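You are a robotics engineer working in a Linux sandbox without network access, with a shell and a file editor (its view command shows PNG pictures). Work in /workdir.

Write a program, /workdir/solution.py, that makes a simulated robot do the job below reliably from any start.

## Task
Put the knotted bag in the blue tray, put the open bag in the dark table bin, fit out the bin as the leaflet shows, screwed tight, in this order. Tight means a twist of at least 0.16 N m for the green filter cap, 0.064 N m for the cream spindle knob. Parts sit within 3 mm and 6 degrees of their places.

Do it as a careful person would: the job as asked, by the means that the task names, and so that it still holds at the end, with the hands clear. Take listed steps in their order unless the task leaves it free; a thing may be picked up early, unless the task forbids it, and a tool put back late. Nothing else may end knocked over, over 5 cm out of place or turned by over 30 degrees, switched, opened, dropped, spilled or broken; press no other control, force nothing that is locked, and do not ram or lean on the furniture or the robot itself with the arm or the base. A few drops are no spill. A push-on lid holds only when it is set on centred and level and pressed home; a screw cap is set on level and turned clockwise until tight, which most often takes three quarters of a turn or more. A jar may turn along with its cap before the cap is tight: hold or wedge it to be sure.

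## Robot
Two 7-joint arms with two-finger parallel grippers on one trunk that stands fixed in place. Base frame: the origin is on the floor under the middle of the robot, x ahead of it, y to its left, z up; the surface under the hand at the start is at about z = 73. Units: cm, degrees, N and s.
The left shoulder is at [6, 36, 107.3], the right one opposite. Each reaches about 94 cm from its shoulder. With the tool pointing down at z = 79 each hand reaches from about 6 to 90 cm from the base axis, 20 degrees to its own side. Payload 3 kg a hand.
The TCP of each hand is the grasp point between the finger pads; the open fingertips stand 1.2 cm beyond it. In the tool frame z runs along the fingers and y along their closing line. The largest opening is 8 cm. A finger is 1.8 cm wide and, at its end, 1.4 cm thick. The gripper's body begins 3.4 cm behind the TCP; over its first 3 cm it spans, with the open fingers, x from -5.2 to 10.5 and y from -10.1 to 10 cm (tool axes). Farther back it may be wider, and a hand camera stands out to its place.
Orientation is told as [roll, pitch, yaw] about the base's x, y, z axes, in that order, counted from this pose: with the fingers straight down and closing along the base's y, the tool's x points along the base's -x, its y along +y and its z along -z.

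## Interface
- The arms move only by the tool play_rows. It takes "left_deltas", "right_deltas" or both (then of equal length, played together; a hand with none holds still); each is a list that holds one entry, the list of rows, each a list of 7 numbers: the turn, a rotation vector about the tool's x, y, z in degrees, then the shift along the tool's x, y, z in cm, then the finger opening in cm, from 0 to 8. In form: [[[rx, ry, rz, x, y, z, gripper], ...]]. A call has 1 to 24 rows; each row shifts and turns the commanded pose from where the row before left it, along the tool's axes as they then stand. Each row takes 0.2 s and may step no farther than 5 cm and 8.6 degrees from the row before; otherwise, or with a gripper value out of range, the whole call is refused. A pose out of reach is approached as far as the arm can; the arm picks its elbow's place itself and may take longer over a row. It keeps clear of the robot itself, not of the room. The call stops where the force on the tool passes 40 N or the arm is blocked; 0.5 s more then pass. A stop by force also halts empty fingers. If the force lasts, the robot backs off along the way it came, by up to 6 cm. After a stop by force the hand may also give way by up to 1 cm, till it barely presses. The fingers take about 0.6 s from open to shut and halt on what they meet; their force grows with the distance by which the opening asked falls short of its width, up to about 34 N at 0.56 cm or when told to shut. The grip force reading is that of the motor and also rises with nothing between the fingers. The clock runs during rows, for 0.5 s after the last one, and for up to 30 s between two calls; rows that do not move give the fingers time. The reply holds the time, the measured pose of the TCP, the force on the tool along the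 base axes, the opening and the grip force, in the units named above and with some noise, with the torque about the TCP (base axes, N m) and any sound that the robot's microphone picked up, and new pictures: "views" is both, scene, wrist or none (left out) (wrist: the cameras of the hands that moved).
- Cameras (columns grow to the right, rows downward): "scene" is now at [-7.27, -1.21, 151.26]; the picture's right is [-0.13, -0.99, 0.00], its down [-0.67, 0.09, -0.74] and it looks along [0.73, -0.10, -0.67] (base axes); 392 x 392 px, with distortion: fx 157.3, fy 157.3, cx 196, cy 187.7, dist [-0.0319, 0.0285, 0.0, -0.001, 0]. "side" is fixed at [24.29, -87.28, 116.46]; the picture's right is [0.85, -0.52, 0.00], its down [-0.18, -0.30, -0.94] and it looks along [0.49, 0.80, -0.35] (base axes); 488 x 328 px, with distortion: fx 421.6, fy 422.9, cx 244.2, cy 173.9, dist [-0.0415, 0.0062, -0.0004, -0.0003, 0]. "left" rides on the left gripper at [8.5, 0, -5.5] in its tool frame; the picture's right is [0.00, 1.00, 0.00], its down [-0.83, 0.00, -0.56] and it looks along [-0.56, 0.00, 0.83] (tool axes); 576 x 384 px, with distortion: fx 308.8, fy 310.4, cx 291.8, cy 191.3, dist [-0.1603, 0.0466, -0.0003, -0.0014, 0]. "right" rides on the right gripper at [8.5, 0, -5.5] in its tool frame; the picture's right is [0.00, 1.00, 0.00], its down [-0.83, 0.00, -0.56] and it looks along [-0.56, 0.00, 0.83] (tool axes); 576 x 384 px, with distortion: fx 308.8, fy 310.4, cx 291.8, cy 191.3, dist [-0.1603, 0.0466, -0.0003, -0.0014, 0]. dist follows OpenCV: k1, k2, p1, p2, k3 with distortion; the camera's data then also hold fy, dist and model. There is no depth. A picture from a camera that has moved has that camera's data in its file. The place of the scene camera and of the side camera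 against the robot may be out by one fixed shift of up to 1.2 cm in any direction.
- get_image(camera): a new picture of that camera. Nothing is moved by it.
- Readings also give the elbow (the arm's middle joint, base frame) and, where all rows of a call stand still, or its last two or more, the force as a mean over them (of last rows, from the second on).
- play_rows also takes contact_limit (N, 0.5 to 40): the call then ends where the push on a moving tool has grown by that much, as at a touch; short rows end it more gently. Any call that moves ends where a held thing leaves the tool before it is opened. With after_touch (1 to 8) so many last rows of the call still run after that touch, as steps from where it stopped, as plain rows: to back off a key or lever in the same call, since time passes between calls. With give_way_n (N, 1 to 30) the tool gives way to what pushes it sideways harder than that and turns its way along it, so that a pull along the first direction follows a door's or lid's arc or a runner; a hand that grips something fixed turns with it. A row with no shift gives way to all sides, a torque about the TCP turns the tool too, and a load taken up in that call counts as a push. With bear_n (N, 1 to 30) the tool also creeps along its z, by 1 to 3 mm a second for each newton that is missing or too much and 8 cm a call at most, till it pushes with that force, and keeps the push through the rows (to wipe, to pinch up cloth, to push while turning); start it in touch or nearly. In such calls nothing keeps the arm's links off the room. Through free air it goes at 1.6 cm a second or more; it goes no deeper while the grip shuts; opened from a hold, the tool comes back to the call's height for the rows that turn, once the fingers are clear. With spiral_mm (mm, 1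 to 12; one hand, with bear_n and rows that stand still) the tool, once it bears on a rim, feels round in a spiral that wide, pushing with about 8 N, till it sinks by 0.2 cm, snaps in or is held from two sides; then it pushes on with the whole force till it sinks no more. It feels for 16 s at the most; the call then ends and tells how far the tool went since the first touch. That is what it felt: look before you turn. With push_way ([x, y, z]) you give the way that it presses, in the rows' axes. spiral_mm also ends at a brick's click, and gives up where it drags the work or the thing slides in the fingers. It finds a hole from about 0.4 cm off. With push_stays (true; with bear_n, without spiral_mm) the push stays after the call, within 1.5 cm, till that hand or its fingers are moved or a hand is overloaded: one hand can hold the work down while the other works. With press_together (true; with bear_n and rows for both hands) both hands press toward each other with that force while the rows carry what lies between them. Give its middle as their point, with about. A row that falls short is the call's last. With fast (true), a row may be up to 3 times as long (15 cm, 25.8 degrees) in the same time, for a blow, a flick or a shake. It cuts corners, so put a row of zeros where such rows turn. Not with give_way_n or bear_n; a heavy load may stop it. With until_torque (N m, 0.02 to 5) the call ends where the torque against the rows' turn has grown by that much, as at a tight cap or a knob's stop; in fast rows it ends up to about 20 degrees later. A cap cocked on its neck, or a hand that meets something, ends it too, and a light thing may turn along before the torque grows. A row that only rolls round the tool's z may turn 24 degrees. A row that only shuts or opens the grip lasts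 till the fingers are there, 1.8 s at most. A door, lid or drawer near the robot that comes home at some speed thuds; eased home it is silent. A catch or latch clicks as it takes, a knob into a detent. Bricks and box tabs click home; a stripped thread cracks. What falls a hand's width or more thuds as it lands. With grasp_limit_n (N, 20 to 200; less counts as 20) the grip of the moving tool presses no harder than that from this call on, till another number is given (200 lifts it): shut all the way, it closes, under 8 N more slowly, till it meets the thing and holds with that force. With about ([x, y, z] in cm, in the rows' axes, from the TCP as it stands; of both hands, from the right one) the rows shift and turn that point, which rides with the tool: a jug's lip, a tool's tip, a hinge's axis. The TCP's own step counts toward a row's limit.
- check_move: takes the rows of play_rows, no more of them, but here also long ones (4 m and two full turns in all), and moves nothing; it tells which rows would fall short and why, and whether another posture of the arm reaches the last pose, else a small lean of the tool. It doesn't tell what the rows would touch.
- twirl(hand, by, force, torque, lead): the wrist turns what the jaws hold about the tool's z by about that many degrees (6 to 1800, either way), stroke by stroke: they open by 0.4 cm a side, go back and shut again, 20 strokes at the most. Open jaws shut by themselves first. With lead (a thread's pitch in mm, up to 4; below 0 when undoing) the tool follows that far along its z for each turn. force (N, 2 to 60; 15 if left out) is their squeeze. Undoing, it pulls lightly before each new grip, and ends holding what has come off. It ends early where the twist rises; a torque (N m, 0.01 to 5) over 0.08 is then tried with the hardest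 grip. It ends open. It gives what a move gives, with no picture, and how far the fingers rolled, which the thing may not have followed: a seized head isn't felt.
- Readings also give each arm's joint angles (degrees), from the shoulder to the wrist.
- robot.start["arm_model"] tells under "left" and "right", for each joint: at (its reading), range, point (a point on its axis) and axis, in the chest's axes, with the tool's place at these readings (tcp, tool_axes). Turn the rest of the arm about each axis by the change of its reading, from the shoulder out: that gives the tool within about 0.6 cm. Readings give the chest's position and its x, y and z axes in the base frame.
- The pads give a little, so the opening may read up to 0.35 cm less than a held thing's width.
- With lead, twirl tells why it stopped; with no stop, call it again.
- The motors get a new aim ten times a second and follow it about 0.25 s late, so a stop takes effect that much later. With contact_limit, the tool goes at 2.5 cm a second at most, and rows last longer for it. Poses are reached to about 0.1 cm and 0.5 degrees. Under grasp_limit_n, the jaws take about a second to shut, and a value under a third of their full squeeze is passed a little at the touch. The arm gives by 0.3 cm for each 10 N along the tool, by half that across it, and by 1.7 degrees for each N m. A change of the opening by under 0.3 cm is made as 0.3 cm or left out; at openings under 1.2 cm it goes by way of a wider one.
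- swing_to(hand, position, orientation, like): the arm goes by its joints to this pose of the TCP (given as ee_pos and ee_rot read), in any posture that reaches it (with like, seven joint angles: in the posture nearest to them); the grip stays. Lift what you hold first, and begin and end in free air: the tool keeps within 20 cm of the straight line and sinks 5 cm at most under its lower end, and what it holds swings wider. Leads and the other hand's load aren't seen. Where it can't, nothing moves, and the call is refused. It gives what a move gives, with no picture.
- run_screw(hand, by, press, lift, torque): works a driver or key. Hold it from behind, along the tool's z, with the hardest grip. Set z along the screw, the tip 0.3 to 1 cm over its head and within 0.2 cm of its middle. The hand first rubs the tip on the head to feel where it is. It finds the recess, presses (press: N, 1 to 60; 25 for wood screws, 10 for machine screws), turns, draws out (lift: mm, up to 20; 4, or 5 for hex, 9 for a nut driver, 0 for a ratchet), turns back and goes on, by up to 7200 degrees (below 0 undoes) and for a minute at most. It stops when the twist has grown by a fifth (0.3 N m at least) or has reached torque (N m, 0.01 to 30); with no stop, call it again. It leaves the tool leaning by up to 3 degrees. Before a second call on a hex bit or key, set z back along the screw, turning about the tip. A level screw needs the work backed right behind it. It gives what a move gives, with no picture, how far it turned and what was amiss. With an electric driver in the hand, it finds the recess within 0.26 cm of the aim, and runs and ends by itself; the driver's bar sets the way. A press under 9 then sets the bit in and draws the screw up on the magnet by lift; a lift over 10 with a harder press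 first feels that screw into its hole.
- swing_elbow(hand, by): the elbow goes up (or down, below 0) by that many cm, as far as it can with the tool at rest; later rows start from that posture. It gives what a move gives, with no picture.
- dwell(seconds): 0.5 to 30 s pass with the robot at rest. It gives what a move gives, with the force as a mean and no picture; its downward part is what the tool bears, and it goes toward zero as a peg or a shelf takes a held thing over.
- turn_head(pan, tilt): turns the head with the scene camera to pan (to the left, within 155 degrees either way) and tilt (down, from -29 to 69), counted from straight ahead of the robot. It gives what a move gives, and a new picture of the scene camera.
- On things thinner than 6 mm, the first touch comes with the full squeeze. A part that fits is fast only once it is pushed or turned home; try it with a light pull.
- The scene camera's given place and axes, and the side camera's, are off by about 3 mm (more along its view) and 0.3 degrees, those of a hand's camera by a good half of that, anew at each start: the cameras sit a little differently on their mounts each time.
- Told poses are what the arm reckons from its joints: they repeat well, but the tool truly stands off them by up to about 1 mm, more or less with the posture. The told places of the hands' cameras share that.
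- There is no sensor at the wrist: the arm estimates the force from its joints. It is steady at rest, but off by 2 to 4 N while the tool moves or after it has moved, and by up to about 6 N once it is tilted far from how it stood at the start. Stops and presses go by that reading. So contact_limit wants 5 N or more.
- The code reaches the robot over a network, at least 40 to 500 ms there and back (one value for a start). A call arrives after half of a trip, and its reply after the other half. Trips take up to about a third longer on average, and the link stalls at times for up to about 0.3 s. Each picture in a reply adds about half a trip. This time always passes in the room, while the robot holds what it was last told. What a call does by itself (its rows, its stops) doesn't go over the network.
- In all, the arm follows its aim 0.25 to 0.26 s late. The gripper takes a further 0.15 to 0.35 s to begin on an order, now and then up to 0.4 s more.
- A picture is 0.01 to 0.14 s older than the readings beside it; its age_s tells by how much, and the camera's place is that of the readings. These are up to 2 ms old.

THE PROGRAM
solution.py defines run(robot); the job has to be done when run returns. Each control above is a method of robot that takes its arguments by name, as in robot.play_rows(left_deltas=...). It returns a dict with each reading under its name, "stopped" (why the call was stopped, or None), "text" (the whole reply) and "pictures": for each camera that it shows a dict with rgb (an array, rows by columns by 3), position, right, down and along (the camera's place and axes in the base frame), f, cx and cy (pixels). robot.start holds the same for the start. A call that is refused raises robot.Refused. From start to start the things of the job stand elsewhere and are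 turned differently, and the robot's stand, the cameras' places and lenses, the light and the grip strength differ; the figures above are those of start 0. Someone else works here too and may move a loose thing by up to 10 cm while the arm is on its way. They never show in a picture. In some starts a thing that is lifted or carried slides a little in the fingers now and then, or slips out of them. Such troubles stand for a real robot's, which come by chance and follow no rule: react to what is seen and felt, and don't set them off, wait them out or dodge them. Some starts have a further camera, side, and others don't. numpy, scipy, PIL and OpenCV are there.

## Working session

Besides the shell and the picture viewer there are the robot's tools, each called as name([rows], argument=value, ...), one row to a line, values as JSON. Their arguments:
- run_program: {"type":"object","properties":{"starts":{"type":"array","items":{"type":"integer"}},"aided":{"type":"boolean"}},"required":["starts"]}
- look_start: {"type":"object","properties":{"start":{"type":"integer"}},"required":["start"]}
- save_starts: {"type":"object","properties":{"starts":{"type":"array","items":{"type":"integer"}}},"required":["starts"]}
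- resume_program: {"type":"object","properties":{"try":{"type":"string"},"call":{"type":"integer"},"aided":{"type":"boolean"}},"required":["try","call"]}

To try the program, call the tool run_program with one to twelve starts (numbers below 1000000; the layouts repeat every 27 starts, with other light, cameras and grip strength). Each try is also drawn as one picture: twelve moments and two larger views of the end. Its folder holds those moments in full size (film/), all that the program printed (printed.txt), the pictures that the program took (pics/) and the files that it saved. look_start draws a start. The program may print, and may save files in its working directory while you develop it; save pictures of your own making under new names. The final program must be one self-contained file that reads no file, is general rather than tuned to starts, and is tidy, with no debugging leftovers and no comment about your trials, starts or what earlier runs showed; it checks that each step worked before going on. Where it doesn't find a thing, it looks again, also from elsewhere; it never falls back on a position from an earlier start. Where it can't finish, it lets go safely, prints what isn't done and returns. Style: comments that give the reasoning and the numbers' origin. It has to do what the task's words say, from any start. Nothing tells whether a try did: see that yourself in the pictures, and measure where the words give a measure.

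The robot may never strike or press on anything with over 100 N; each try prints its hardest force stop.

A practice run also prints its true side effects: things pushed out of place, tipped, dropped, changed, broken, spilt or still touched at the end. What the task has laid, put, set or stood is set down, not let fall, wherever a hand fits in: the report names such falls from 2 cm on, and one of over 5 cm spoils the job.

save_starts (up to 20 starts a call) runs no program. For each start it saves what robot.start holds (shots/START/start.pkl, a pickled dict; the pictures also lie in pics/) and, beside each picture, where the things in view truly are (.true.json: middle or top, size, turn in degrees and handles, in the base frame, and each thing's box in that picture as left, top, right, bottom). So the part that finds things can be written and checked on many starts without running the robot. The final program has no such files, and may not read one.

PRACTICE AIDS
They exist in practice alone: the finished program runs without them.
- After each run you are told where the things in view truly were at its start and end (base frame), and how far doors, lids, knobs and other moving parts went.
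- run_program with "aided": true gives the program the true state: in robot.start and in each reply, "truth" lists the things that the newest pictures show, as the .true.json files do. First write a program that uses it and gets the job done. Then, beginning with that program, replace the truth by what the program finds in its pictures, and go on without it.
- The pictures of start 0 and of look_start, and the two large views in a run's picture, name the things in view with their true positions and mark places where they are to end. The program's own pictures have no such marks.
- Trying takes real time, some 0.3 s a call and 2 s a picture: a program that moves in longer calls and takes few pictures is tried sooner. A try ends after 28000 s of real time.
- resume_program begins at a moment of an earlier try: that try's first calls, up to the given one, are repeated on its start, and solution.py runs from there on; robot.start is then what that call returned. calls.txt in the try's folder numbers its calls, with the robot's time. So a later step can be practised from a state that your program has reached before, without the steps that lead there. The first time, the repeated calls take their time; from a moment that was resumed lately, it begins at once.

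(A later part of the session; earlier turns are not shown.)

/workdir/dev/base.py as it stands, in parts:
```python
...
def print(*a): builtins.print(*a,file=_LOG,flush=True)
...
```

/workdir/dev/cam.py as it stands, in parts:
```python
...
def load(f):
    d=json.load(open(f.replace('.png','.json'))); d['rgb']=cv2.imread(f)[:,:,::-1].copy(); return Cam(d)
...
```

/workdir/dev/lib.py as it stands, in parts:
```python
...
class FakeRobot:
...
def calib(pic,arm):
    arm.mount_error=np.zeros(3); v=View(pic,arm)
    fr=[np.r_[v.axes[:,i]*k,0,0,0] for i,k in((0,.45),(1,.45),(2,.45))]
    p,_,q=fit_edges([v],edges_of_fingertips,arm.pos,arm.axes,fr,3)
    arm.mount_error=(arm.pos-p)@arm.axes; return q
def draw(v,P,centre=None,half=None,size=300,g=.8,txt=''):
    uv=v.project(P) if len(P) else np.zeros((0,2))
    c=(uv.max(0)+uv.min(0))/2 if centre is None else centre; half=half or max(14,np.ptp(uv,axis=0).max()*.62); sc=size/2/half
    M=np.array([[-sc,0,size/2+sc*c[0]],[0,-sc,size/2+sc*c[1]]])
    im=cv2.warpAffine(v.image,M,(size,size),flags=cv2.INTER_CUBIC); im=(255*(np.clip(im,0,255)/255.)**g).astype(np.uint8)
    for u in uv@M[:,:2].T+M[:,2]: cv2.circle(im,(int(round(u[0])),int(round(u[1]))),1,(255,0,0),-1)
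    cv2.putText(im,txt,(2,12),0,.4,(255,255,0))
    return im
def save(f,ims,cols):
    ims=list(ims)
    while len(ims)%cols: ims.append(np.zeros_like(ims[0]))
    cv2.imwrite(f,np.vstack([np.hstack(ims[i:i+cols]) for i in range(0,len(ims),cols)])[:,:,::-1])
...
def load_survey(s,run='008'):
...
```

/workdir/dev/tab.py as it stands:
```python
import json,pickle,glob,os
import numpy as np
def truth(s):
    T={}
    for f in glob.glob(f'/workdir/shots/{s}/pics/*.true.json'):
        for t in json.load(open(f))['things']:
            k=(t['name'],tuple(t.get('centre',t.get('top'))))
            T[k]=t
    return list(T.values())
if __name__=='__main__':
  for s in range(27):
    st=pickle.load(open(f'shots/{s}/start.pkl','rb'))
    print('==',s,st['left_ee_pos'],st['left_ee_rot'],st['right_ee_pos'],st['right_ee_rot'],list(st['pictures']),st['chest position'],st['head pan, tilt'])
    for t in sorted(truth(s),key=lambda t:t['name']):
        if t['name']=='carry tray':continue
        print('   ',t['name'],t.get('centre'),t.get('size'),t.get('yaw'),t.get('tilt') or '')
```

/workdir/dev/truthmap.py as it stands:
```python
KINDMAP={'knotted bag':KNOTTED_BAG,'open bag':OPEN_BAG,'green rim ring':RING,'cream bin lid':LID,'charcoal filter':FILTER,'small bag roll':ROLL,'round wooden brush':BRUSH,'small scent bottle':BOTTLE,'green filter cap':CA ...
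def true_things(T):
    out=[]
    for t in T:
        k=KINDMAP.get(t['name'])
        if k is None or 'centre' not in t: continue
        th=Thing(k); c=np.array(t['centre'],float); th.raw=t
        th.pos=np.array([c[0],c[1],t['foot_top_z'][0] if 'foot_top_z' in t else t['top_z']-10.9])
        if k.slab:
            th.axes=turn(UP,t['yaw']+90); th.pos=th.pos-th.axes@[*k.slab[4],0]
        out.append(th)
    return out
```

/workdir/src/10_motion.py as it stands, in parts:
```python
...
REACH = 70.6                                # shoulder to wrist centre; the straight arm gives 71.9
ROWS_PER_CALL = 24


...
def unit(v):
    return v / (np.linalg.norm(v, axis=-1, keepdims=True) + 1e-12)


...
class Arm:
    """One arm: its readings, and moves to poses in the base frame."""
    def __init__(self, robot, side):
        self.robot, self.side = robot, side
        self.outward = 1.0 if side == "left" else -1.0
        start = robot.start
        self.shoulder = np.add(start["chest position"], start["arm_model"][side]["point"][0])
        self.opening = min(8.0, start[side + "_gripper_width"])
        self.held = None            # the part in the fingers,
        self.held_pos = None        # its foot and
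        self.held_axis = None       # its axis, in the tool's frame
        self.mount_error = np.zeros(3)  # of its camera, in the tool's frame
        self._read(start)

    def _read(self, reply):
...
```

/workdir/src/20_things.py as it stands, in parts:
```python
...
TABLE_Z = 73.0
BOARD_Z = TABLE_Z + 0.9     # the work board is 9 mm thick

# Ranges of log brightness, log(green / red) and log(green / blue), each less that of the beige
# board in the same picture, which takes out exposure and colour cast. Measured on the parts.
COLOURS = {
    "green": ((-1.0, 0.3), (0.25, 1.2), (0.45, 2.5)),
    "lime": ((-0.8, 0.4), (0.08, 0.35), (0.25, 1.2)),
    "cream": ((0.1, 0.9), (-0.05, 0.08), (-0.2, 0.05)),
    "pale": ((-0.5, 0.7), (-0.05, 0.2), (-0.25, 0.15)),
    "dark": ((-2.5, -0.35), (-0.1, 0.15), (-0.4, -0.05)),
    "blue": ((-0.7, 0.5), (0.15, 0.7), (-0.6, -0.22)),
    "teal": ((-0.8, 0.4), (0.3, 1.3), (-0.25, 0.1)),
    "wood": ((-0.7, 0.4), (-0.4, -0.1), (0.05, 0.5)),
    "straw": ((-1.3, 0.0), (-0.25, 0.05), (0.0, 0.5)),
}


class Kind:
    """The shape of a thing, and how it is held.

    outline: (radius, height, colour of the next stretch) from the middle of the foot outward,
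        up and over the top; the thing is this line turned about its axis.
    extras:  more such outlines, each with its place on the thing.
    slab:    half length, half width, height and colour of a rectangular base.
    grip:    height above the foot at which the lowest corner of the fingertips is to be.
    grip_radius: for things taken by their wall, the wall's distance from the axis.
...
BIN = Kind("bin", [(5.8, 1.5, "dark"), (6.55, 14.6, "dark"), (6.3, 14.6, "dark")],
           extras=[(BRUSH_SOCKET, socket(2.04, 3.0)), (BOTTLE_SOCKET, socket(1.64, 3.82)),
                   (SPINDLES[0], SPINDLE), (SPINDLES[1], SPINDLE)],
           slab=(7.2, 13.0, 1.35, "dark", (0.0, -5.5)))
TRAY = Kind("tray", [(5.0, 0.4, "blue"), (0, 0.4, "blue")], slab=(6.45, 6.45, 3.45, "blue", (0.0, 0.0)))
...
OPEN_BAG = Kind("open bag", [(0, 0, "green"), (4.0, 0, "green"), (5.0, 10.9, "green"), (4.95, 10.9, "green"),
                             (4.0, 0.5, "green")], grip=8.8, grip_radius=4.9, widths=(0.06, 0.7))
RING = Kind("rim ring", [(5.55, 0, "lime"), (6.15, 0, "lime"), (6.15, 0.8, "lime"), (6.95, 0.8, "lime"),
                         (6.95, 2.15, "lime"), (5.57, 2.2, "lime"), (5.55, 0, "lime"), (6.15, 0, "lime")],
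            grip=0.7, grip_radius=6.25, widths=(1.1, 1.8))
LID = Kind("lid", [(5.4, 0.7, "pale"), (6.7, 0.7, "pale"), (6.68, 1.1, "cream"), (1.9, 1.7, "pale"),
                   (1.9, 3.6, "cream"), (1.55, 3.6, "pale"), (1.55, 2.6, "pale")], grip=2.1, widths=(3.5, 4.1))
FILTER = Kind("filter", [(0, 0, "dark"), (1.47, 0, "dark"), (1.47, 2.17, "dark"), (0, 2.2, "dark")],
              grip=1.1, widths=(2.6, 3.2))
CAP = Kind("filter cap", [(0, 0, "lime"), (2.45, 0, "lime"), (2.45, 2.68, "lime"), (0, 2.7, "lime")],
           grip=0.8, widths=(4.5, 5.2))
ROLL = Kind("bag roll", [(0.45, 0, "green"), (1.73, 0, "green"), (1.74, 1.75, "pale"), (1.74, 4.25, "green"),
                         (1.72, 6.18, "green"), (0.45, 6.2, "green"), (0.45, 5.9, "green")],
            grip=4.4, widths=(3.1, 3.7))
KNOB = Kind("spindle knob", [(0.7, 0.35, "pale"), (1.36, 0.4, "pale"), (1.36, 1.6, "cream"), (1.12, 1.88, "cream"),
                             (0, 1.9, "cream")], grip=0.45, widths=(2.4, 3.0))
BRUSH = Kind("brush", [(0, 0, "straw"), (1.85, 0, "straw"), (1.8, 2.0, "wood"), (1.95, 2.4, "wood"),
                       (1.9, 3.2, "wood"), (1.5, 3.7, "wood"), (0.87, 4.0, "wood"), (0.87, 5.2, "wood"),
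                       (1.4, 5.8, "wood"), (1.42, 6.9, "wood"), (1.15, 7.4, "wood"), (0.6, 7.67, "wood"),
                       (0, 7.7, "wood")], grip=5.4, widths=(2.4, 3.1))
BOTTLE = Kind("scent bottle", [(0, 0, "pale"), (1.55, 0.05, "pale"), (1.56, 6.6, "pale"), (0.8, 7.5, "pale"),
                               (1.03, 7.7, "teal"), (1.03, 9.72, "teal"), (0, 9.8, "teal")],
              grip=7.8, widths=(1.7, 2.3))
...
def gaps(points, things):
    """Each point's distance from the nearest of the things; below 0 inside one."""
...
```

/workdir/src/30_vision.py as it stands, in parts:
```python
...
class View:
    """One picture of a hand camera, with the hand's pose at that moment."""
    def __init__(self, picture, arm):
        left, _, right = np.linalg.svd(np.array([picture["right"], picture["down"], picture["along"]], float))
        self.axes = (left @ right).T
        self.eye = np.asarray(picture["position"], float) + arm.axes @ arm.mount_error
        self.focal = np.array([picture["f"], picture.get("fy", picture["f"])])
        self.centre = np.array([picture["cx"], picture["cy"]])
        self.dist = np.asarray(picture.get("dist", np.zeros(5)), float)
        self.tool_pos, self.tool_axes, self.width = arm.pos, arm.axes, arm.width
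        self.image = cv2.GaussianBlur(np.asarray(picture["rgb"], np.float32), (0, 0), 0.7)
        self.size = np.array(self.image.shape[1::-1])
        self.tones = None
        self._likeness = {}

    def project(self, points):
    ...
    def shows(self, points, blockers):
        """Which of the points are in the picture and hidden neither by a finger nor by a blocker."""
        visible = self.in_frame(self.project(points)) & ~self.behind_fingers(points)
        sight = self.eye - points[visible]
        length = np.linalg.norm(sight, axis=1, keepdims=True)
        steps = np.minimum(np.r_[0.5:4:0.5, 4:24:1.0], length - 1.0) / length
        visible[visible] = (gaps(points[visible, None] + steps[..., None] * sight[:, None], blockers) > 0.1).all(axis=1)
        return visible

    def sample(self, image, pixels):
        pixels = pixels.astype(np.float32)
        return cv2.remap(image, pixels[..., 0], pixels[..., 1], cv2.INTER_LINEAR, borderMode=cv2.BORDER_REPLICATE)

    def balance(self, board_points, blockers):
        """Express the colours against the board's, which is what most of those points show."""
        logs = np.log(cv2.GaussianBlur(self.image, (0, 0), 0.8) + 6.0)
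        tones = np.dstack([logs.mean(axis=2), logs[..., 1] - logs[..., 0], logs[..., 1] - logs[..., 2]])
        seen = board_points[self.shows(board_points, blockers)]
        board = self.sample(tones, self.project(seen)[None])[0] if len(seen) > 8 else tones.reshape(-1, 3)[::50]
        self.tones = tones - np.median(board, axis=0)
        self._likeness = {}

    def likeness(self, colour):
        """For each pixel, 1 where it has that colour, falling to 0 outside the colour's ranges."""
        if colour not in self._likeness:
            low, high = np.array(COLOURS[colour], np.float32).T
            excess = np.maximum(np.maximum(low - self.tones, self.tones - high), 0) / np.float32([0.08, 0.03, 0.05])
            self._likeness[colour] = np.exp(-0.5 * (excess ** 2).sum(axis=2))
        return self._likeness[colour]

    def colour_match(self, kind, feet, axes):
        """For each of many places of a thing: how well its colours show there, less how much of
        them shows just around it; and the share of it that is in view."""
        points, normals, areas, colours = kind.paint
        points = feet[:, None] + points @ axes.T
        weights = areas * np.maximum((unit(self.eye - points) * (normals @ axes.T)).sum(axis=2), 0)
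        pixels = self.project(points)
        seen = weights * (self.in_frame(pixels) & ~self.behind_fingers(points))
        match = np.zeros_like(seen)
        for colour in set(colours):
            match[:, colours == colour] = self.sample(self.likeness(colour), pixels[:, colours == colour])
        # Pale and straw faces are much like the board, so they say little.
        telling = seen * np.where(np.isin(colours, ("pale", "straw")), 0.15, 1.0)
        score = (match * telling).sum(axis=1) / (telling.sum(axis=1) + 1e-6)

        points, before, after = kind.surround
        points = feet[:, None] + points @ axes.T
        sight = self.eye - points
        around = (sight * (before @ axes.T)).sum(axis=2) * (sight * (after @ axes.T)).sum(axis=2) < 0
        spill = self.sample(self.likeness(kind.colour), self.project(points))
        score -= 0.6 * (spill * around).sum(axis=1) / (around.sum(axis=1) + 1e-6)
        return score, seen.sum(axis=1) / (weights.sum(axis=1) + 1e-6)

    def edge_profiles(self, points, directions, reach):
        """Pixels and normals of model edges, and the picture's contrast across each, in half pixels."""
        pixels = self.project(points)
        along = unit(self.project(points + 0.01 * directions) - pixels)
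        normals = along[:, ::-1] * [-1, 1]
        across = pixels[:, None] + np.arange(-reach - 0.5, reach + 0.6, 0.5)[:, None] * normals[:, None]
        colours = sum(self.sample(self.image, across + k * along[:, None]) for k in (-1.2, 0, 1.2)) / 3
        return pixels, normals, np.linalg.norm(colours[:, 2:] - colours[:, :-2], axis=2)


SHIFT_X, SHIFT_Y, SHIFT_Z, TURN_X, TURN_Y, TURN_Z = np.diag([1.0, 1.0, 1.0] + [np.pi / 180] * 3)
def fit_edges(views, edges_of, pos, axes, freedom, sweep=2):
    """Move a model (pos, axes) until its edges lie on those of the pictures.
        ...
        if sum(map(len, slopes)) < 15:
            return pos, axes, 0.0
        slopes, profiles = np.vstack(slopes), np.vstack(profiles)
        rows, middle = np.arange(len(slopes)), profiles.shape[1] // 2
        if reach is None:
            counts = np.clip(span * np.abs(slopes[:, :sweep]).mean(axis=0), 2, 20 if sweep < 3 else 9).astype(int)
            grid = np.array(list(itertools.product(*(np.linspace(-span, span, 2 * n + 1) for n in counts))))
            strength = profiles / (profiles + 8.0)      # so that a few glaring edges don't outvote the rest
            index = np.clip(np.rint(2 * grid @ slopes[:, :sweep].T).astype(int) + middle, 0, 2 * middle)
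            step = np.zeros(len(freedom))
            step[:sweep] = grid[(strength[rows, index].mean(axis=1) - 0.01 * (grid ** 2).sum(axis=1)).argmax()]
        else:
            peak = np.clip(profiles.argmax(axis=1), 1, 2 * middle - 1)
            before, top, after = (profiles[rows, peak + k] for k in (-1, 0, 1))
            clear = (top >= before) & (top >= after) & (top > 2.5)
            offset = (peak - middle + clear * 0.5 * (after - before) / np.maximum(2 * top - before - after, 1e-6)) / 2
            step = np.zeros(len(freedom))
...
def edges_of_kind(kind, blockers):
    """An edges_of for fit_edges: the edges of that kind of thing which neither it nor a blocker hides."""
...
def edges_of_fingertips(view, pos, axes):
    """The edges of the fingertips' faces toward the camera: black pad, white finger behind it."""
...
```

```bash
cd /workdir/dev && cat > t2.py <<'EOF'
from lib import *
for s in range(12):
    views,things,arms=load_survey(s)
    b=[t for t in things if t.kind is BIN][0]
    G2=np.array([(b.pos[0]+x,b.pos[1]-5.5+y,BOARD_Z) for x in np.arange(-15,16,2.) for y in np.arange(-36,37,2.)])
    print(s,end=' ')
    for v in views[::2]+views[1::2]:
        logs=np.log(cv2.GaussianBlur(v.image,(0,0),.8)+6); tones=np.dstack([logs.mean(axis=2), logs[..., 1] - logs[..., 0], logs[..., 1] - logs[..., 2]])
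        c=v.sample(tones,v.project(G2[v.shows(G2,things)])[None])[0]
        print(np.round(np.median(c,0),3),np.round(c.std(0)[1:]*100,1),end=' | ')
    print()
EOF
python t2.py
python - <<'EOF'
import cv2,numpy as np,glob
for f in sorted(glob.glob('/workdir/runs/006_start0/pics/*right.png')):
    a=cv2.imread(f)[:,:,::-1].astype(np.float32); l=np.log(cv2.GaussianBlur(a,(0,0),1.2)+6); c=np.dstack([l[...,1]-l[...,0],l[...,1]-l[...,2]]).reshape(-1,2)
    H,x,y=np.histogram2d(c[:,0],c[:,1],bins=(np.arange(-.15,.1,.01),np.arange(0.02,.35,.01))); i,j=np.unravel_index(H.argmax(),H.shape); print(f[-13:],round(x[i],2),round(y[j],2),int(H.max()))
EOF
```

```text
0 [ 4.76 -0.03  0.11] [1.4 1.6] | [ 4.86 -0.02  0.11] [1.3 1.4] | [4.8  0.02 0.11] [2.1 2.4] | [4.74 0.03 0.11] [2.1 3. ] | 
1 [ 4.95 -0.01  0.12] [2.3 4.3] | [ 4.84 -0.02  0.12] [2.3 5.8] | [5.02 0.   0.1 ] [1.  1.1] | [4.94 0.   0.1 ] [1.4 2.1] | 
2 [4.94 0.01 0.09] [2.5 4.8] | [4.86 0.   0.09] [2.2 4.3] | [5.01 0.03 0.07] [1.4 1.4] | [5.03 0.03 0.07] [1.2 1.3] | 
3 [5.05 0.08 0.07] [1.7 2.9] | [5.   0.08 0.06] [1.8 4.2] | [5.09 0.02 0.1 ] [2.7 3.2] | [5.16 0.02 0.09] [1.2 1.8] | 
4 [5.   0.   0.09] [2.1 4.2] | [5.08 0.   0.08] [3.3 5.4] | [5.09 0.04 0.1 ] [1.2 1.3] | [5.09 0.04 0.1 ] [1.5 2.2] | 
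5 [4.99 0.04 0.07] [3.7 5.6] | [4.86 0.03 0.07] [ 9.5 21.4] | [5.02 0.03 0.08] [1.8 1.8] | [5.05 0.03 0.08] [1.7 2.6] | 
6 [4.81 0.03 0.08] [2.5 4.2] | [4.84 0.03 0.08] [1.7 3.5] | [4.91 0.01 0.09] [1.2 1.3] | [4.93 0.01 0.09] [1.8 2.4] | 
7 [4.87 0.   0.1 ] [2.  3.1] | [ 4.84 -0.    0.1 ] [1.4 3.6] | [5.07 0.04 0.07] [1.5 1.5] | [5.06 0.04 0.06] [1.6 2.1] | 
8 [4.9  0.04 0.09] [2.4 4.6] | [4.95 0.03 0.08] [2.7 5.3] | [ 5.09 -0.04  0.13] [1.5 1.9] | [ 5.01 -0.04  0.13] [1.9 2.7] | 
9 [4.93 0.04 0.06] [1.7 2. ] | [5.   0.04 0.06] [1.9 2.6] | [4.89 0.07 0.06] [1.6 1.6] | [4.85 0.07 0.06] [1.8 2.3] | 
10 [ 4.88 -0.04  0.12] [3.5 6. ] | [ 4.94 -0.04  0.12] [ 6.3 10.9] | [4.98 0.02 0.1 ] [1.4 1.5] | [4.94 0.02 0.1 ] [1.6 2. ] | 
11 [ 4.61 -0.01  0.11] [1.4 1.6] | [ 4.68 -0.01  0.11] [1.4 3.3] | [4.93 0.03 0.07] [2.  2.2] | [5.05 0.03 0.07] [1.6 2. ] | 
088_right.png 0.04 0.02 6787
096_right.png 0.04 0.02 6046
098_right.png 0.04 0.02 6379
113_right.png 0.01 0.1 11500
121_right.png 0.01 0.1 12030
125_right.png 0.01 0.1 12520
132_right.png 0.01 0.11 41280
140_right.png 0.06 0.05 9769
```

```bash
cd /workdir && python - <<'EOF'
import re
p='src/30_vision.py'; s=open(p).read()
a=s.index("    def balance(self"); b=s.index("    def likeness(self")
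s=s[:a]+'''    @functools.cached_property
    def tones(self):
        """Log brightness and the two log colour ratios, each less that of the board around there."""
        logs = np.log(cv2.GaussianBlur(self.image, (0, 0), 0.8) + 6.0)
        hues = np.float32(logs[..., 1:2] - logs[..., ::2] - self.board_hue)
        brightness, board = logs.mean(axis=2), np.float32(np.abs(hues).max(axis=2) < 0.02) + 1e-3
        level = cv2.GaussianBlur(board * brightness, (0, 0), 30) / cv2.GaussianBlur(board, (0, 0), 30)
        return np.dstack([brightness - level, hues])

'''+s[b:]
s=s.replace("        self.tones = None\n        self._likeness = {}\n","        self.board_hue = arm.board_hue\n        self._likeness = {}\n")
s=s.replace("np.float32([0.08, 0.03, 0.05])","np.float32([0.08, 0.02, 0.03])")
open(p,'w').write(s)
p='src/10_motion.py'; s=open(p).read()
s=s.replace("        self._read(start)\n","        self.board_hue = np.zeros(2)    # as its camera renders it\n        self._read(start)\n")
open(p,'w').write(s)
p='src/20_things.py'; s=open(p).read()
a=s.index("COLOURS = {"); b=s.index("class Kind")
s=s[:a]+'''COLOURS = {
    "green": ((-1.3, 0.4), (0.26, 0.8), (0.45, 1.3)),
    "lime": ((-0.9, 0.6), (0.11, 0.21), (0.22, 0.62)),
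    "cream": ((0.08, 0.9), (0.015, 0.06), (-0.09, -0.03)),
    "pale": ((-0.5, 0.6), (-0.01, 0.12), (-0.11, 0.05)),
    "dark": ((-2.5, -0.35), (0.02, 0.1), (-0.23, -0.09)),
    "blue": ((-0.6, 0.5), (0.25, 0.39), (-0.36, -0.23)),
    "teal": ((-0.8, 0.4), (0.45, 1.1), (-0.16, -0.02)),
    "wood": ((-0.7, 0.4), (-0.25, -0.1), (0.1, 0.31)),
    "straw": ((-1.2, -0.2), (-0.12, -0.01), (0.08, 0.27)),
}


'''+s[b:]
open(p,'w').write(s)
EOF
cd dev && cat >> lib.py <<'EOF'
def sethue(views,arms):
    G=np.array([(x,y,BOARD_Z) for x in np.arange(60,89,1.) for y in np.arange(-36,37,1.)])
    for v0,v1 in((views[0],views[2]),(views[1],views[3])):
        h=v0.sample(v0.tones,v0.project(G[v0.shows(G,[])])[None])[0][:,1:]
        n=(np.abs(h[:,None]-h[None,::5]).max(2)<.02).sum(1); c=h[n.argmax()]; c=np.median(h[np.abs(h-c).max(1)<.03],axis=0)
        del v0.tones; v0.board_hue=v1.board_hue=c
EOF
cat > t3.py <<'EOF'
from lib import *
import collections,time,sys
from multiprocessing import Pool
def one(s):
    views,things,arms=load_survey(s); sethue(views,arms); out=[]
    for kind in (BIN,TRAY,OPEN_BAG,LID,RING,CAP,BOTTLE,ROLL,BRUSH,FILTER,KNOB):
        t0=time.time(); step=1.0 if kind.radius>3 else .5
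        X,Y=np.meshgrid(np.arange(50,100,step),np.arange(-60,60,step),indexing='ij'); feet=np.stack([X,Y,X*0+BOARD_Z],-1).reshape(-1,3)
        c=[]
        for v in views:
            sc,sh=v.colour_match(kind,feet,np.eye(3)); sc=np.where(sh>.6,sc,0).reshape(X.shape)
            pk=np.flatnonzero((sc==maximum_filter(sc,int(2*kind.radius/step)|1))&(sc>.25))
            c+=[(sc.flat[i],feet[i]) for i in pk]
        c.sort(key=lambda a:-a[0]); k=[]
        for sc,p in c:
            if all(np.linalg.norm(p-q)>kind.radius for _,q in k): k.append((sc,p))
        T=[t for t in things if t.kind is kind]; t1=time.time()
        for sc,p in k[:5]:
            others=[t for t in things if t.kind is not kind]
            if gaps(p[None]+[0,0,.3],others)[0]<kind.radius*.5: continue
            f=1.5 if kind.radius>3 else .9
            q,ax,found=fit_edges(views,edges_of_kind(kind,others),p,np.eye(3),[f*SHIFT_X,f*SHIFT_Y])
            e=min(np.linalg.norm((q-t.pos)[:2]) for t in T) if T else -1
            out.append((kind.name,s,sc,found,e,min(np.linalg.norm((p-t.pos)[:2]) for t in T),t1-t0,q))
    return out
R=sum(Pool(6).map(one,range(12)),[])
for n in dict.fromkeys(r[0] for r in R):
    g=np.array([r[2:7] for r in R if r[0]==n and r[4]<1.5]); b=[r for r in R if r[0]==n and r[4]>=1.5]
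    print(n,len(g),'col',np.percentile(g[:,0],[0,50]),'edge',np.percentile(g[:,1],[0,50]),'err',np.percentile(g[:,2],[50,100]),'err0',g[:,3].max().round(1),'t',g[:,4].mean().round(1))
    print('    false',[(r[1],round(r[2],2),round(r[3],2),r[7][:2].round()) for r in sorted(b,key=lambda r:-r[2]-r[3])[:4]])
EOF
nproc; time python t3.py 2>&1 | sed 's/np.float64//g; s/array//g'
```

```text
2
Traceback (most recent call last):
  File "/workdir/dev/t3.py", line 29, in <module>
    print(n,len(g),'col',np.percentile(g[:,0],[0,50]),'edge',np.percentile(g[:,1],[0,50]),'err',np.percentile(g[:,2],[50,100]),'err0',g[:,3].max().round(1),'t',g[:,4].mean().round(1))
                                       ~^^^^^
IndexError: too many indices for :  is 1-dimensional, but 2 were indexed
real	3m15.836s
user	5m44.235s
sys	0m36.108s
```

```bash
cd /workdir/dev && sed -i 's/others=\[t for t in things if t.kind is not kind\]/others=[t for t in things if t.kind is not kind and not (kind is BIN and t.kind is KNOTTED_BAG)]/; s/^R=sum(Pool.*/import cProfile; cProfile.run("R=one(3)","\/tmp\/prof"); import pstats; pstats.Stats("\/tmp\/prof").sort_stats("tottime").print_stats(10)/' t3.py && time python t3.py 2>&1 | sed 's/np.float64//g; s/array//g' | cut -c1-200
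```

```text
Sun Jan  3 06:27:05 2027    /tmp/prof

         2287581 function calls (2287565 primitive calls) in 33.639 seconds

   Ordered by: internal time
   List reduced from 271 to 10 due to restriction <10>

   ncalls  tottime  percall  cumtime  percall filename:lineno(function)
     2307    6.708    0.003    6.982    0.003 /workdir/src/30_vision.py:21(project)
      746    5.068    0.007    5.397    0.007 /workdir/src/30_vision.py:35(behind_fingers)
       44    4.579    0.104   23.427    0.532 /workdir/src/30_vision.py:75(colour_match)
    38759    4.279    0.000    4.279    0.000 {method 'reduce' of 'numpy.ufunc' objects}
      700    2.758    0.004    3.130    0.004 /workdir/src/20_things.py:76(hides)
      751    2.201    0.003    3.339    0.004 /workdir/src/20_things.py:204(gaps)
     1625    1.192    0.001    1.192    0.001 {remap}
    20763    0.636    0.000    2.418    0.000 /workdir/src/10_motion.py:19(unit)


bin 1 col [0.86 0.86] edge [0.53 0.53] err [0.09 0.09] err0 0.5 t 1.0
    false [(3, (0.55), (0.22), ([ 85., -45.])), (3, (0.51), (0.2), ([81.,  8.])), (3, (0.36), (0.3), ([99.,  8.])), (3, (0.49), (0.17), ([73., -4.]))]
tray 1 col [0.96 0.96] edge [0.56 0.56] err [0.05 0.05] err0 0.4 t 0.5
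    false []
open bag 1 col [0.91 0.91] edge [0.31 0.31] err [0.11 0.11] err0 0.4 t 0.6
    false []
lid 1 col [0.84 0.84] edge [0.72 0.72] err [0.09 0.09] err0 0.9 t 0.8
    false [(3, (0.58), (0.13), ([ 96., -60.])), (3, (0.35), (0.17), ([ 80., -58.])), (3, (0.36), (0.16), ([93., 10.])), (3, (0.39), (0.09), ([87., -1.]))]
rim ring 1 col [0.82 0.82] edge [0.42 0.42] err [0.07 0.07] err0 0.2 t 0.7
    false [(3, (0.3), (0.37), ([93., 54.])), (3, (0.27), (0.16), ([76., 37.]))]
filter cap 1 col [1. 1.] edge [0.93 0.93] err [0.11 0.11] err0 0.1 t 2.3
    false []
Traceback (most recent call last):
  File "/workdir/dev/t3.py", line 29, in <module>
    print(n,len(g),'col',np.percentile(g[:,0],[0,50]),'edge',np.percentile(g[:,1],[0,50]),'err',np.percentile(g[:,2],[50,100]),'err0',g[:,3].max().round(1),'t',g[:,4].mean().round(1))
                                       ~^^^^^
IndexError: too many indices for :  is 1-dimensional, but 2 were indexed
real	0m34.327s
user	0m31.492s
sys	0m3.554s
```

```bash
cd /workdir && python - <<'EOF'
p='src/30_vision.py'; s=open(p).read()
a=s.index("    def colour_match(self"); b=s.index("    def edge_profiles(self")
s=s[:a]+'''    def colour_match(self, kind, feet, axes, blockers=()):
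        """For each of many places of a thing: how well its colours show there, less how much of
        them shows just around it; and the share of it that is in view."""
        points, normals, areas, colours = kind.paint
        points = feet[:, None] + points @ axes.T
        # Pale and straw faces are much like the board, so they count for little.
        weights = areas * np.where(np.isin(colours, ("pale", "straw")), 0.1, 1.0)
        weights = weights * np.maximum((unit(self.eye - points) * (normals @ axes.T)).sum(axis=2) - 0.1, 0)
        seen, pixels = weights * self.shows(points, blockers), self.project(points)
        match = np.zeros_like(seen)
        for colour in set(colours):
            match[:, colours == colour] = self.sample(self.likeness(colour), pixels[:, colours == colour])
        score = (match * seen).sum(axis=1) / (seen.sum(axis=1) + 1e-6)

        points, before, after = kind.surround
        points = feet[:, None] + points @ axes.T
        sight = self.eye - points
        around = (sight * (before @ axes.T)).sum(axis=2) * (sight * (after @ axes.T)).sum(axis=2) < 0
        spill = self.sample(self.likeness(kind.colour), self.project(points))
        score -= 0.6 * (spill * around).sum(axis=1) / (around.sum(axis=1) + 1e-6)
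        return score, seen.sum(axis=1) / (weights.sum(axis=1) + 1e-6)

    def likely_places(self, kind, axes, foot_z):
        """The places on the table where the colours suggest such a thing, as (score, foot)."""
        step = 1.0 if kind.radius > 3 else 0.5
        x, y = np.meshgrid(np.arange(*WORK_X, step), np.arange(*WORK_Y, step))
        feet = np.dstack([x, y, np.full_like(x, foot_z)])
        own = kind.paint[0][kind.paint[3] == kind.colour]
        trial = sum(self.sample(self.likeness(kind.colour), self.project(feet + axes @ point))
                    for point in own[::len(own) // 5]) > 1.5
        scores = np.zeros(x.shape)
        if trial.any():
            score, share = self.colour_match(kind, feet[trial], axes)
            scores[trial] = score * np.minimum(share / 0.6, 1)
        peaks = (scores == maximum_filter(scores, int(2 * kind.radius / step) | 1)) & (scores > 0.3)
        return list(zip(scores[peaks], feet[peaks]))

'''+s[b:]
s=s.replace('''        sight = self.eye - points[visible]
        length''','''        if not blockers:
            return visible
        sight = self.eye - points[visible]
        length''')
open(p,'w').write(s)
p='src/20_things.py'; s=open(p).read()
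s=s.replace('''# Ranges of log brightness''','''WORK_X, WORK_Y = (48.0, 102.0), (-62.0, 62.0)   # the part of the table that the hands reach

# Ranges of log brightness''',1).replace("9 mm thick\n\nWORK","9 mm thick\nWORK")
open(p,'w').write(s)
EOF
cd dev && python - <<'EOF'
s=open('t3.py').read()
a=s.index("        X,Y=np"); b=s.index("        c.sort")
s=s[:a]+"        c=sum((v.likely_places(kind,np.eye(3),BOARD_Z) for v in views),[])\n"+s[b:]
a=s.index("import cProfile"); b=s.index("for n in dict")
s=s[:a]+"R=sum(Pool(2).map(one,eval(sys.argv[1])),[])\n"+s[b:]
s=s.replace("    print(n,len(g)","    len(g) and print(n,len(g)")
s="import os; os.environ['OPENBLAS_NUM_THREADS']='1'\n"+s
open('t3.py','w').write(s)
EOF
time python t3.py "range(12)" 2>&1 | sed 's/np.float64//g; s/array//g' | cut -c1-200
```

```text
bin 12 col [0.81 0.84] edge [0.4 0.5] err [0.15 0.36] err0 1.5 t 0.4
    false [(5, (0.74), (0.21), ([ 54., -12.])), (9, (0.8), (0.15), ([ 54., -16.])), (9, (0.64), (0.23), ([53.,  8.])), (11, (0.63), (0.21), ([ 54., -15.]))]
tray 12 col [0.92 0.96] edge [0.53 0.66] err [0.14 0.61] err0 0.6 t 0.1
    false []
open bag 12 col [0.92 0.96] edge [0.3  0.35] err [0.15 0.71] err0 2.0 t 0.1
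    false [(7, (0.32), (0.18), ([83., -2.]))]
lid 12 col [0.75 0.87] edge [0.57 0.68] err [0.18 0.58] err0 0.9 t 0.2
    false [(1, (0.78), (0.23), ([ 96., -54.])), (8, (0.73), (0.22), ([ 96., -58.])), (2, (0.75), (0.14), ([ 96., -58.])), (11, (0.65), (0.21), ([91.,  3.]))]
rim ring 12 col [0.8  0.91] edge [0.42 0.73] err [0.18 0.54] err0 0.8 t 0.1
    false [(10, (0.39), (0.38), ([92., 49.])), (5, (0.37), (0.38), ([98., 50.])), (2, (0.38), (0.35), ([91., 47.])), (8, (0.38), (0.34), ([93., 44.]))]
filter cap 12 col [0.98 1.  ] edge [0.83 0.88] err [0.13 0.23] err0 0.5 t 0.1
    false []
scent bottle 12 col [0.81 0.9 ] edge [0.69 0.76] err [0.12 0.23] err0 0.4 t 0.1
    false []
bag roll 22 col [0.83 0.88] edge [0.59 0.83] err [0.13 0.26] err0 0.6 t 0.3
    false [(11, (0.95), (0.18), ([ 86., -14.])), (9, (0.95), (0.14), ([ 86., -15.])), (5, (0.96), (0.07), ([87.,  1.])), (2, (0.8), (0.14), ([63., 18.]))]
brush 12 col [0.69 0.81] edge [0.59 0.65] err [0.11 0.24] err0 0.6 t 0.9
    false [(11, (0.65), (0.47), ([97., 56.])), (1, (0.74), (0.38), ([ 66., -39.])), (3, (0.7), (0.4), ([91., 51.])), (2, (0.69), (0.41), ([88., 44.]))]
filter 12 col [0.8  0.99] edge [0.64 0.8 ] err [0.18 0.25] err0 0.6 t 0.7
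    false [(3, (0.83), (0.56), ([100.,   4.])), (4, (0.78), (0.52), ([101.,  -4.])), (9, (0.85), (0.44), ([102., -12.])), (3, (0.9), (0.33), ([ 63., -40.]))]
spindle knob 25 col [0.83 0.91] edge [0.46 0.64] err [0.18 0.86] err0 1.3 t 0.4
    false [(7, (0.9), (0.81), ([100.,   2.])), (10, (0.96), (0.63), ([100.,  -4.])), (4, (0.88), (0.57), ([102.,  -7.])), (2, (0.94), (0.5), ([102.,  -4.]))]
real	1m1.647s
user	1m55.554s
sys	0m3.354s
```

```bash
cd /workdir/dev && cat > t4.py <<'EOF'
from lib import *
ims=[]
for s in range(12):
    d=pickle.load(open(f'/workdir/runs/008_start{s}/views.pkl','rb')); R=FakeRobot(d['start'])
    for h in('left','right'):
        a=Arm(R,h); print(s,h[0],end=' ')
        for i,r in enumerate([r for r in d['rec'] if r['side']==h]):
            a.pos,a.axes,a.width=r['pos'],r['axes'],r['width']; q=calib(r['pic'],a); v=View(r['pic'],a)
            print((v.eye-a.pos)@a.axes-[8.5,0,-5.5],round(q,2),end=' ')
            if i==0: e=a.mount_error.copy()
        print('told',(np.array(r['pic']['position'])-a.pos)@a.axes-[8.5,0,-5.5], (v.axes.T@a.axes)[2])
EOF
python t4.py
```

```text
0 l [-0.09  0.01  0.12] 0.9 [-0.09 -0.    0.12] 0.95 [-0.09 -0.    0.1 ] 0.85 told [ 0.01 -0.16  0.  ] [-0.56  0.    0.83]
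0 r [ 0.06  0.05 -0.06] 0.91 [ 0.06  0.07 -0.05] 0.89 [ 0.06  0.06 -0.05] 0.93 told [-0.07  0.12  0.06] [-0.56 -0.    0.83]
1 l [-0.1   0.   -0.18] 0.92 [-0.09 -0.   -0.17] 0.89 [-0.09 -0.02 -0.17] 0.92 told [-0.03 -0.1  -0.07] [-0.56  0.    0.83]
1 r [-0.21  0.02  0.14] 0.96 [-0.21  0.02  0.14] 0.94 [-0.2   0.03  0.14] 0.96 told [-0.05  0.06  0.06] [-0.56 -0.    0.83]
2 l [-0.05 -0.14  0.02] 0.8 [-0.05 -0.12  0.02] 0.89 [-0.05 -0.14  0.01] 0.77 told [-0.11 -0.21 -0.07] [-0.56  0.    0.83]
2 r [ 0.17 -0.07 -0.02] 0.84 [ 0.17 -0.06 -0.03] 0.75 [ 0.17 -0.03 -0.03] 0.79 told [-0.09  0.11  0.07] [-0.56 -0.    0.83]
3 l [ 0.04  0.14 -0.14] 0.85 [ 0.04  0.13 -0.13] 0.92 [ 0.03  0.1  -0.15] 0.96 told [-0.1  -0.15  0.03] [-0.56  0.    0.83]
3 r [-0.13  0.13  0.04] 0.88 [-0.12  0.13  0.05] 0.86 [-0.13  0.18  0.03] 0.94 told [-0.05  0.16  0.08] [-0.56 -0.01  0.83]
4 l [-0.01 -0.09 -0.03] 0.91 [-0.01 -0.09 -0.04] 0.97 [-0.   -0.12 -0.04] 0.91 told [-0.09 -0.13 -0.03] [-0.56  0.    0.83]
4 r [ 0.34 -0.07 -0.13] 0.81 [ 0.32 -0.09 -0.15] 0.83 [ 0.35 -0.01 -0.13] 0.95 told [-0.06  0.13  0.06] [-0.56 -0.    0.83]
5 l [-0.01  0.09  0.28] 0.89 [-0.    0.07  0.28] 0.82 [-0.01  0.04  0.27] 0.78 told [-0.05 -0.14 -0.09] [-0.56  0.    0.83]
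5 r [ 0.18  0.06 -0.04] 0.76 [ 0.18  0.07 -0.03] 0.77 [ 0.18  0.07 -0.04] 0.72 told [-0.07  0.15  0.04] [-0.56 -0.    0.83]
6 l [ 0.12 -0.09 -0.18] 0.88 [ 0.12 -0.1  -0.18] 0.96 [ 0.12 -0.13 -0.19] 0.93 told [-0.05 -0.09 -0.02] [-0.56  0.    0.83]
6 r [ 0.11 -0.08 -0.03] 0.71 [ 0.12 -0.07 -0.03] 0.78 [ 0.11 -0.04 -0.03] 0.8 told [-0.08  0.11  0.02] [-0.56 -0.    0.83]
7 l [-0.06  0.2   0.25] 0.89 [-0.06  0.2   0.25] 0.86 [-0.06  0.17  0.24] 0.89 told [-0.09 -0.2  -0.07] [-0.56  0.    0.83]
7 r [ 0.18 -0.02 -0.21] 0.9 [ 0.18 -0.02 -0.2 ] 0.93 [ 0.18  0.02 -0.2 ] 0.89 told [-0.09  0.1   0.11] [-0.56 -0.    0.83]
8 l [-0.15  0.16  0.04] 0.85 [-0.15  0.16  0.03] 0.96 [-0.14  0.12  0.04] 0.91 told [-0.09 -0.15 -0.09] [-0.56  0.    0.83]
8 r [ 0.18  0.14 -0.25] 0.89 [ 0.17  0.14 -0.24] 0.94 [ 0.18  0.19 -0.24] 0.89 told [-0.06  0.11  0.09] [-0.56 -0.    0.83]
9 l [ 0.09  0.03 -0.12] 0.82 [ 0.1   0.04 -0.1 ] 0.88 [ 0.09 -0.01 -0.12] 0.79 told [-0.09 -0.18 -0.06] [-0.56  0.    0.83]
9 r [ 0.22  0.09 -0.01] 0.91 [ 0.22  0.09 -0.01] 0.86 [ 0.22  0.12 -0.01] 0.83 told [-0.05  0.11  0.05] [-0.56 -0.    0.83]
10 l [ 0.04 -0.31  0.3 ] 0.59 [ 0.05 -0.3   0.18] 0.62 [ 0.04 -0.31  0.17] 0.64 told [-0.06 -0.14 -0.03] [-0.56  0.    0.83]
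10 r [-0.1   0.14 -0.03] 0.88 [-0.1   0.12 -0.03] 0.85 [-0.1   0.17 -0.04] 0.85 told [-0.1   0.11  0.09] [-0.56 -0.    0.83]
11 l [-0.36  0.25  0.26] 0.72 [-0.01 -0.    0.01] 0.88 [-0.01 -0.01 -0.  ] 0.93 told [-0.05 -0.16 -0.09] [-0.56 -0.    0.83]
11 r [ 0.04 -0.08 -0.02] 0.94 [ 0.03 -0.1  -0.02] 0.84 [ 0.03 -0.05 -0.03] 0.84 told [-0.08  0.1   0.12] [-0.56 -0.    0.83]
```

```bash
cd /workdir/dev && cat > t4.py <<'EOF'
from lib import *
np.set_printoptions(precision=3)
for s in range(5):
    d=pickle.load(open(f'/workdir/runs/008_start{s}/views.pkl','rb')); R=FakeRobot(d['start'])
    for h in('left','right'):
        a=Arm(R,h); print(s,h[0],end=' ')
        for i,r in enumerate([r for r in d['rec'] if r['side']==h]):
            a.pos,a.axes,a.width=r['pos'],r['axes'],r['width']; v=View(r['pic'],a)
            print((np.array(r['pic']['position'])-a.pos)@a.axes-[8.5,0,-5.5],Rotation.from_matrix(a.axes.T@v.axes).as_euler('ZXZ',degrees=True).round(2),end=' ')
        print()
print({k:v for k,v in r['pic'].items() if k!='rgb'},r['pos'])
EOF
python t4.py; cat ../runs/008_start0/calls.txt | cut -c1-200
```

```text
0 l [-0.07 -0.13 -0.07] [-89.84  34.24 179.89] [-0.023 -0.116 -0.08 ] [ -89.98   34.28 -179.99] [ 0.011 -0.16   0.001] [ -90.01   34.18 -179.98] 
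0 r [-0.079  0.08   0.055] [-89.91  34.23 179.97] [-0.078  0.11   0.021] [-89.82  34.26 179.98] [-0.066  0.12   0.06 ] [-89.8   34.24 179.86] 
1 l [-0.02 -0.07 -0.07] [-89.95  34.09 179.96] [-0.013 -0.093 -0.082] [-89.94  34.18 179.94] [-0.029 -0.097 -0.068] [ -90.08   34.18 -179.99] 
1 r [-0.07  0.11  0.05] [-89.88  34.1  179.9 ] [-0.047  0.092  0.048] [-89.91  34.09 179.96] [-0.051  0.055  0.057] [-89.86  34.14 179.94] 
2 l [-0.05  -0.114 -0.035] [-90.07  34.29 179.98] [-0.048 -0.098  0.012] [-89.96  34.28 179.94] [-0.113 -0.211 -0.069] [-90.05  34.26 179.93] 
2 r [-0.07   0.075  0.06 ] [ -90.06   34.29 -179.99] [-0.048  0.126  0.041] [-90.    34.29 179.94] [-0.09   0.106  0.07 ] [-89.73  34.27 179.79] 
3 l [-0.07 -0.08 -0.04] [ -90.04   34.34 -179.92] [-0.059 -0.128  0.039] [ -90.1    34.41 -179.84] [-0.105 -0.149  0.025] [ -90.33   34.29 -179.69] 
3 r [-0.05  0.11  0.04] [ -90.06   34.31 -179.91] [-0.056  0.12   0.017] [ -90.07   34.36 -179.9 ] [-0.054  0.159  0.084] [-89.46  34.26 179.38] 
4 l [-0.04 -0.12 -0.04] [-90.04  34.36 179.97] [ 0.009 -0.163  0.04 ] [ -90.1    34.37 -180.  ] [-0.087 -0.126 -0.031] [ -90.34   34.38 -179.8 ] 
4 r [-0.06  0.08  0.04] [ -90.12   34.29 -179.95] [-0.109  0.137  0.011] [ -90.19   34.13 -180.  ] [-0.06   0.128  0.056] [-89.69  34.37 179.73] 
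{'position': array([ 64.12, -41.85, 111.93]), 'right': array([-0.262,  0.965,  0.002]), 'down': array([0.913, 0.247, 0.325]), 'along': array([ 0.313,  0.087, -0.946]), 'f': 308.8, 'cx': 291.8, 'cy': 191.3, 'fy': 310.4, 'dist': array([-0.16 ,  0.047, -0.   , -0.001,  0.   ]), 'model': 'radial', 'age_s': 0.098} [ 70.6  -40.18 104.44]
1 1.4 s play_rows
2 3.6 s play_rows
3 3.7 s get_image
4 3.9 s get_image
5 6.0 s play_rows
6 8.8 s play_rows
7 8.9 s get_image
8 9.1 s get_image
```

```bash
cd /workdir && python - <<'EOF'
p='src/30_vision.py'; s=open(p).read()
s=s.replace('''np.asarray(picture["position"], float) + arm.axes @ arm.mount_error''','''arm.pos + arm.axes @ arm.mount''')
open(p,'w').write(s)
p='src/10_motion.py'; s=open(p).read()
s=s.replace('''        self.mount_error = np.zeros(3)  # of its camera, in the tool's frame\n''','''        self.mount = CAMERA_MOUNT\n''')
s=s.replace('''ROWS_PER_CALL = 24\n''','''CAMERA_MOUNT = np.array([8.5, 0.0, -5.5])   # a hand camera's nominal place in the tool's frame\nROWS_PER_CALL = 24\n''')
open(p,'w').write(s)
p='dev/lib.py'; s=open(p).read()
s=s.replace("arm.mount_error=np.zeros(3)","arm.mount=CAMERA_MOUNT").replace("arm.mount_error=(arm.pos-p)@arm.axes","arm.mount=CAMERA_MOUNT+(arm.pos-p)@arm.axes")
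s="import os; os.environ['OPENBLAS_NUM_THREADS']='1'\n"+s
open(p,'w').write(s)
EOF
cd dev; cat > t4.py <<'EOF'
from lib import *
ims=[]
for s,i in((10,0),(10,2),(11,0),(11,2)):
    d=pickle.load(open(f'/workdir/runs/008_start{s}/views.pkl','rb')); R=FakeRobot(d['start'])
    a=Arm(R,'left'); r=d['rec'][i]
    a.pos,a.axes,a.width=r['pos'],r['axes'],r['width']; q=calib(r['pic'],a); v=View(r['pic'],a)
    P,_=edges_of_fingertips(v,a.pos,a.axes)
    ims+=[draw(v,P[:48],half=55,size=380,g=.6,txt=f'{s} {i} {q:.2f}'),draw(v,P[48:],half=55,size=380,g=.6)]
save('../v/a.png',ims,4)
EOF
python t4.py
```

```text
(no output)
```

View /workdir/v/a.png

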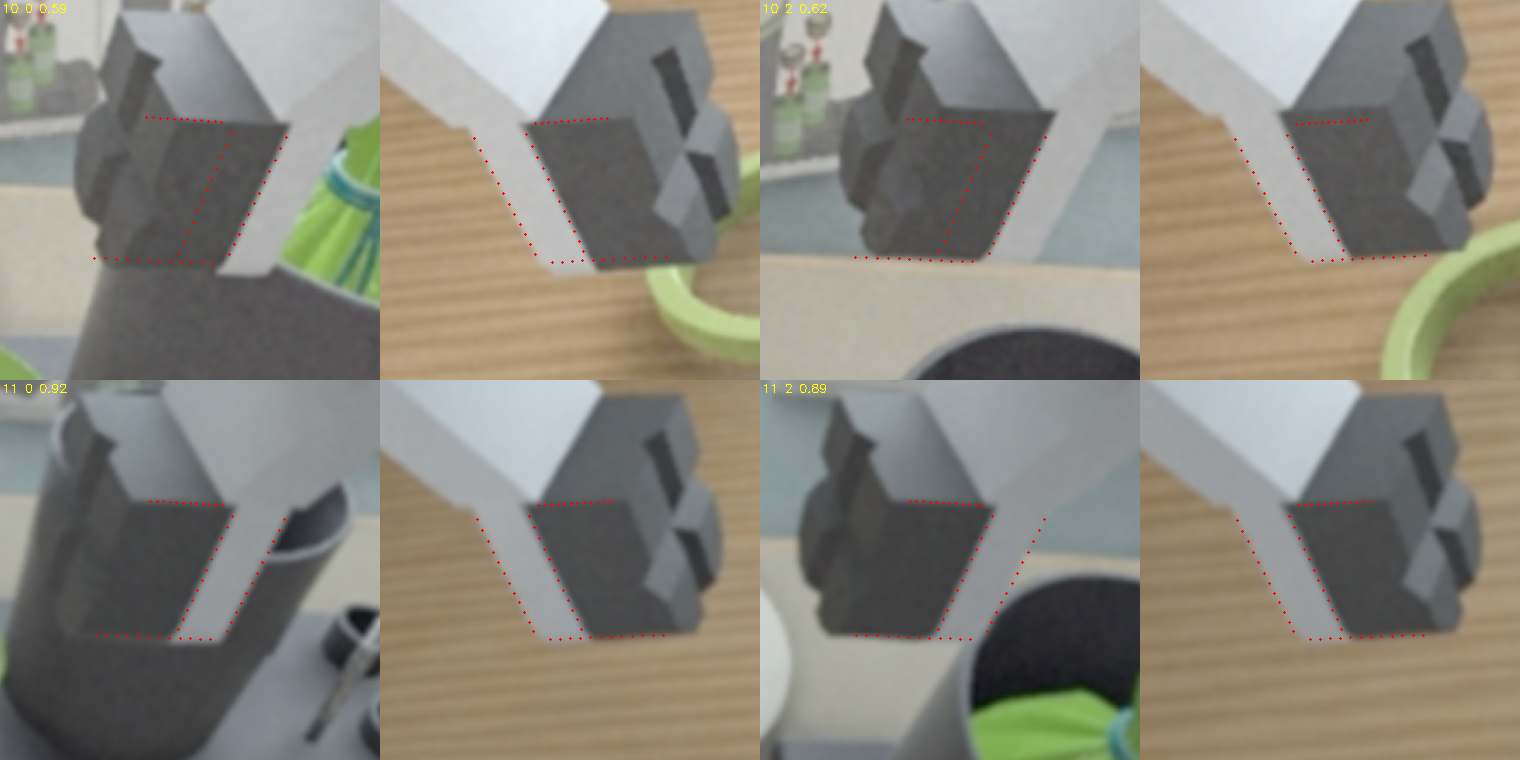

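```bash
cd /workdir && python - <<'EOF'
p='src/30_vision.py'; s=open(p).read()
s=s.replace('''            index = np.clip(''','''            mesh = np.linalg.norm(span * np.abs(slopes[:, :sweep]).mean(axis=0) / counts)
            strength = maximum_filter(strength, (1, int(2 * mesh) | 1))     # lest the grid step over an edge
            index = np.clip(''')
open(p,'w').write(s)
EOF
cd dev; sed -i 's/((0,.45),(1,.45),(2,.45))/((0,.5),(1,.5),(2,.8))/' lib.py; cat > t4.py <<'EOF'
from lib import *
M=[]
for s in range(27):
    st=pickle.load(open(f'/workdir/shots/{s}/start.pkl','rb')); R=FakeRobot(st)
    for h in('left','right'):
        a=Arm(R,h); q=calib(st['pictures'][h],a); M.append([*(a.mount-CAMERA_MOUNT),q])
        if q<.8: print(s,h,a.mount-CAMERA_MOUNT,q)
M=np.array(M); print(M[::2].mean(0),M[1::2].mean(0),M.std(0),abs(M).max(0),M[20])
EOF
python t4.py
```

```text
5 right [ 0.18  0.06 -0.04] 0.7604166666666666
6 right [ 0.11 -0.08 -0.03] 0.7083333333333334
10 left [-0.31 -0.05  0.51] 0.78125
14 right [-0.23 -0.09  0.36] 0.7708333333333334
15 right [ 0.05  0.11 -0.05] 0.78125
[-0.01  0.03 -0.    0.88] [0.03 0.01 0.   0.87] [0.15 0.11 0.18 0.05] [0.34 0.35 0.51 0.97] [-0.31 -0.05  0.51  0.78]
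```

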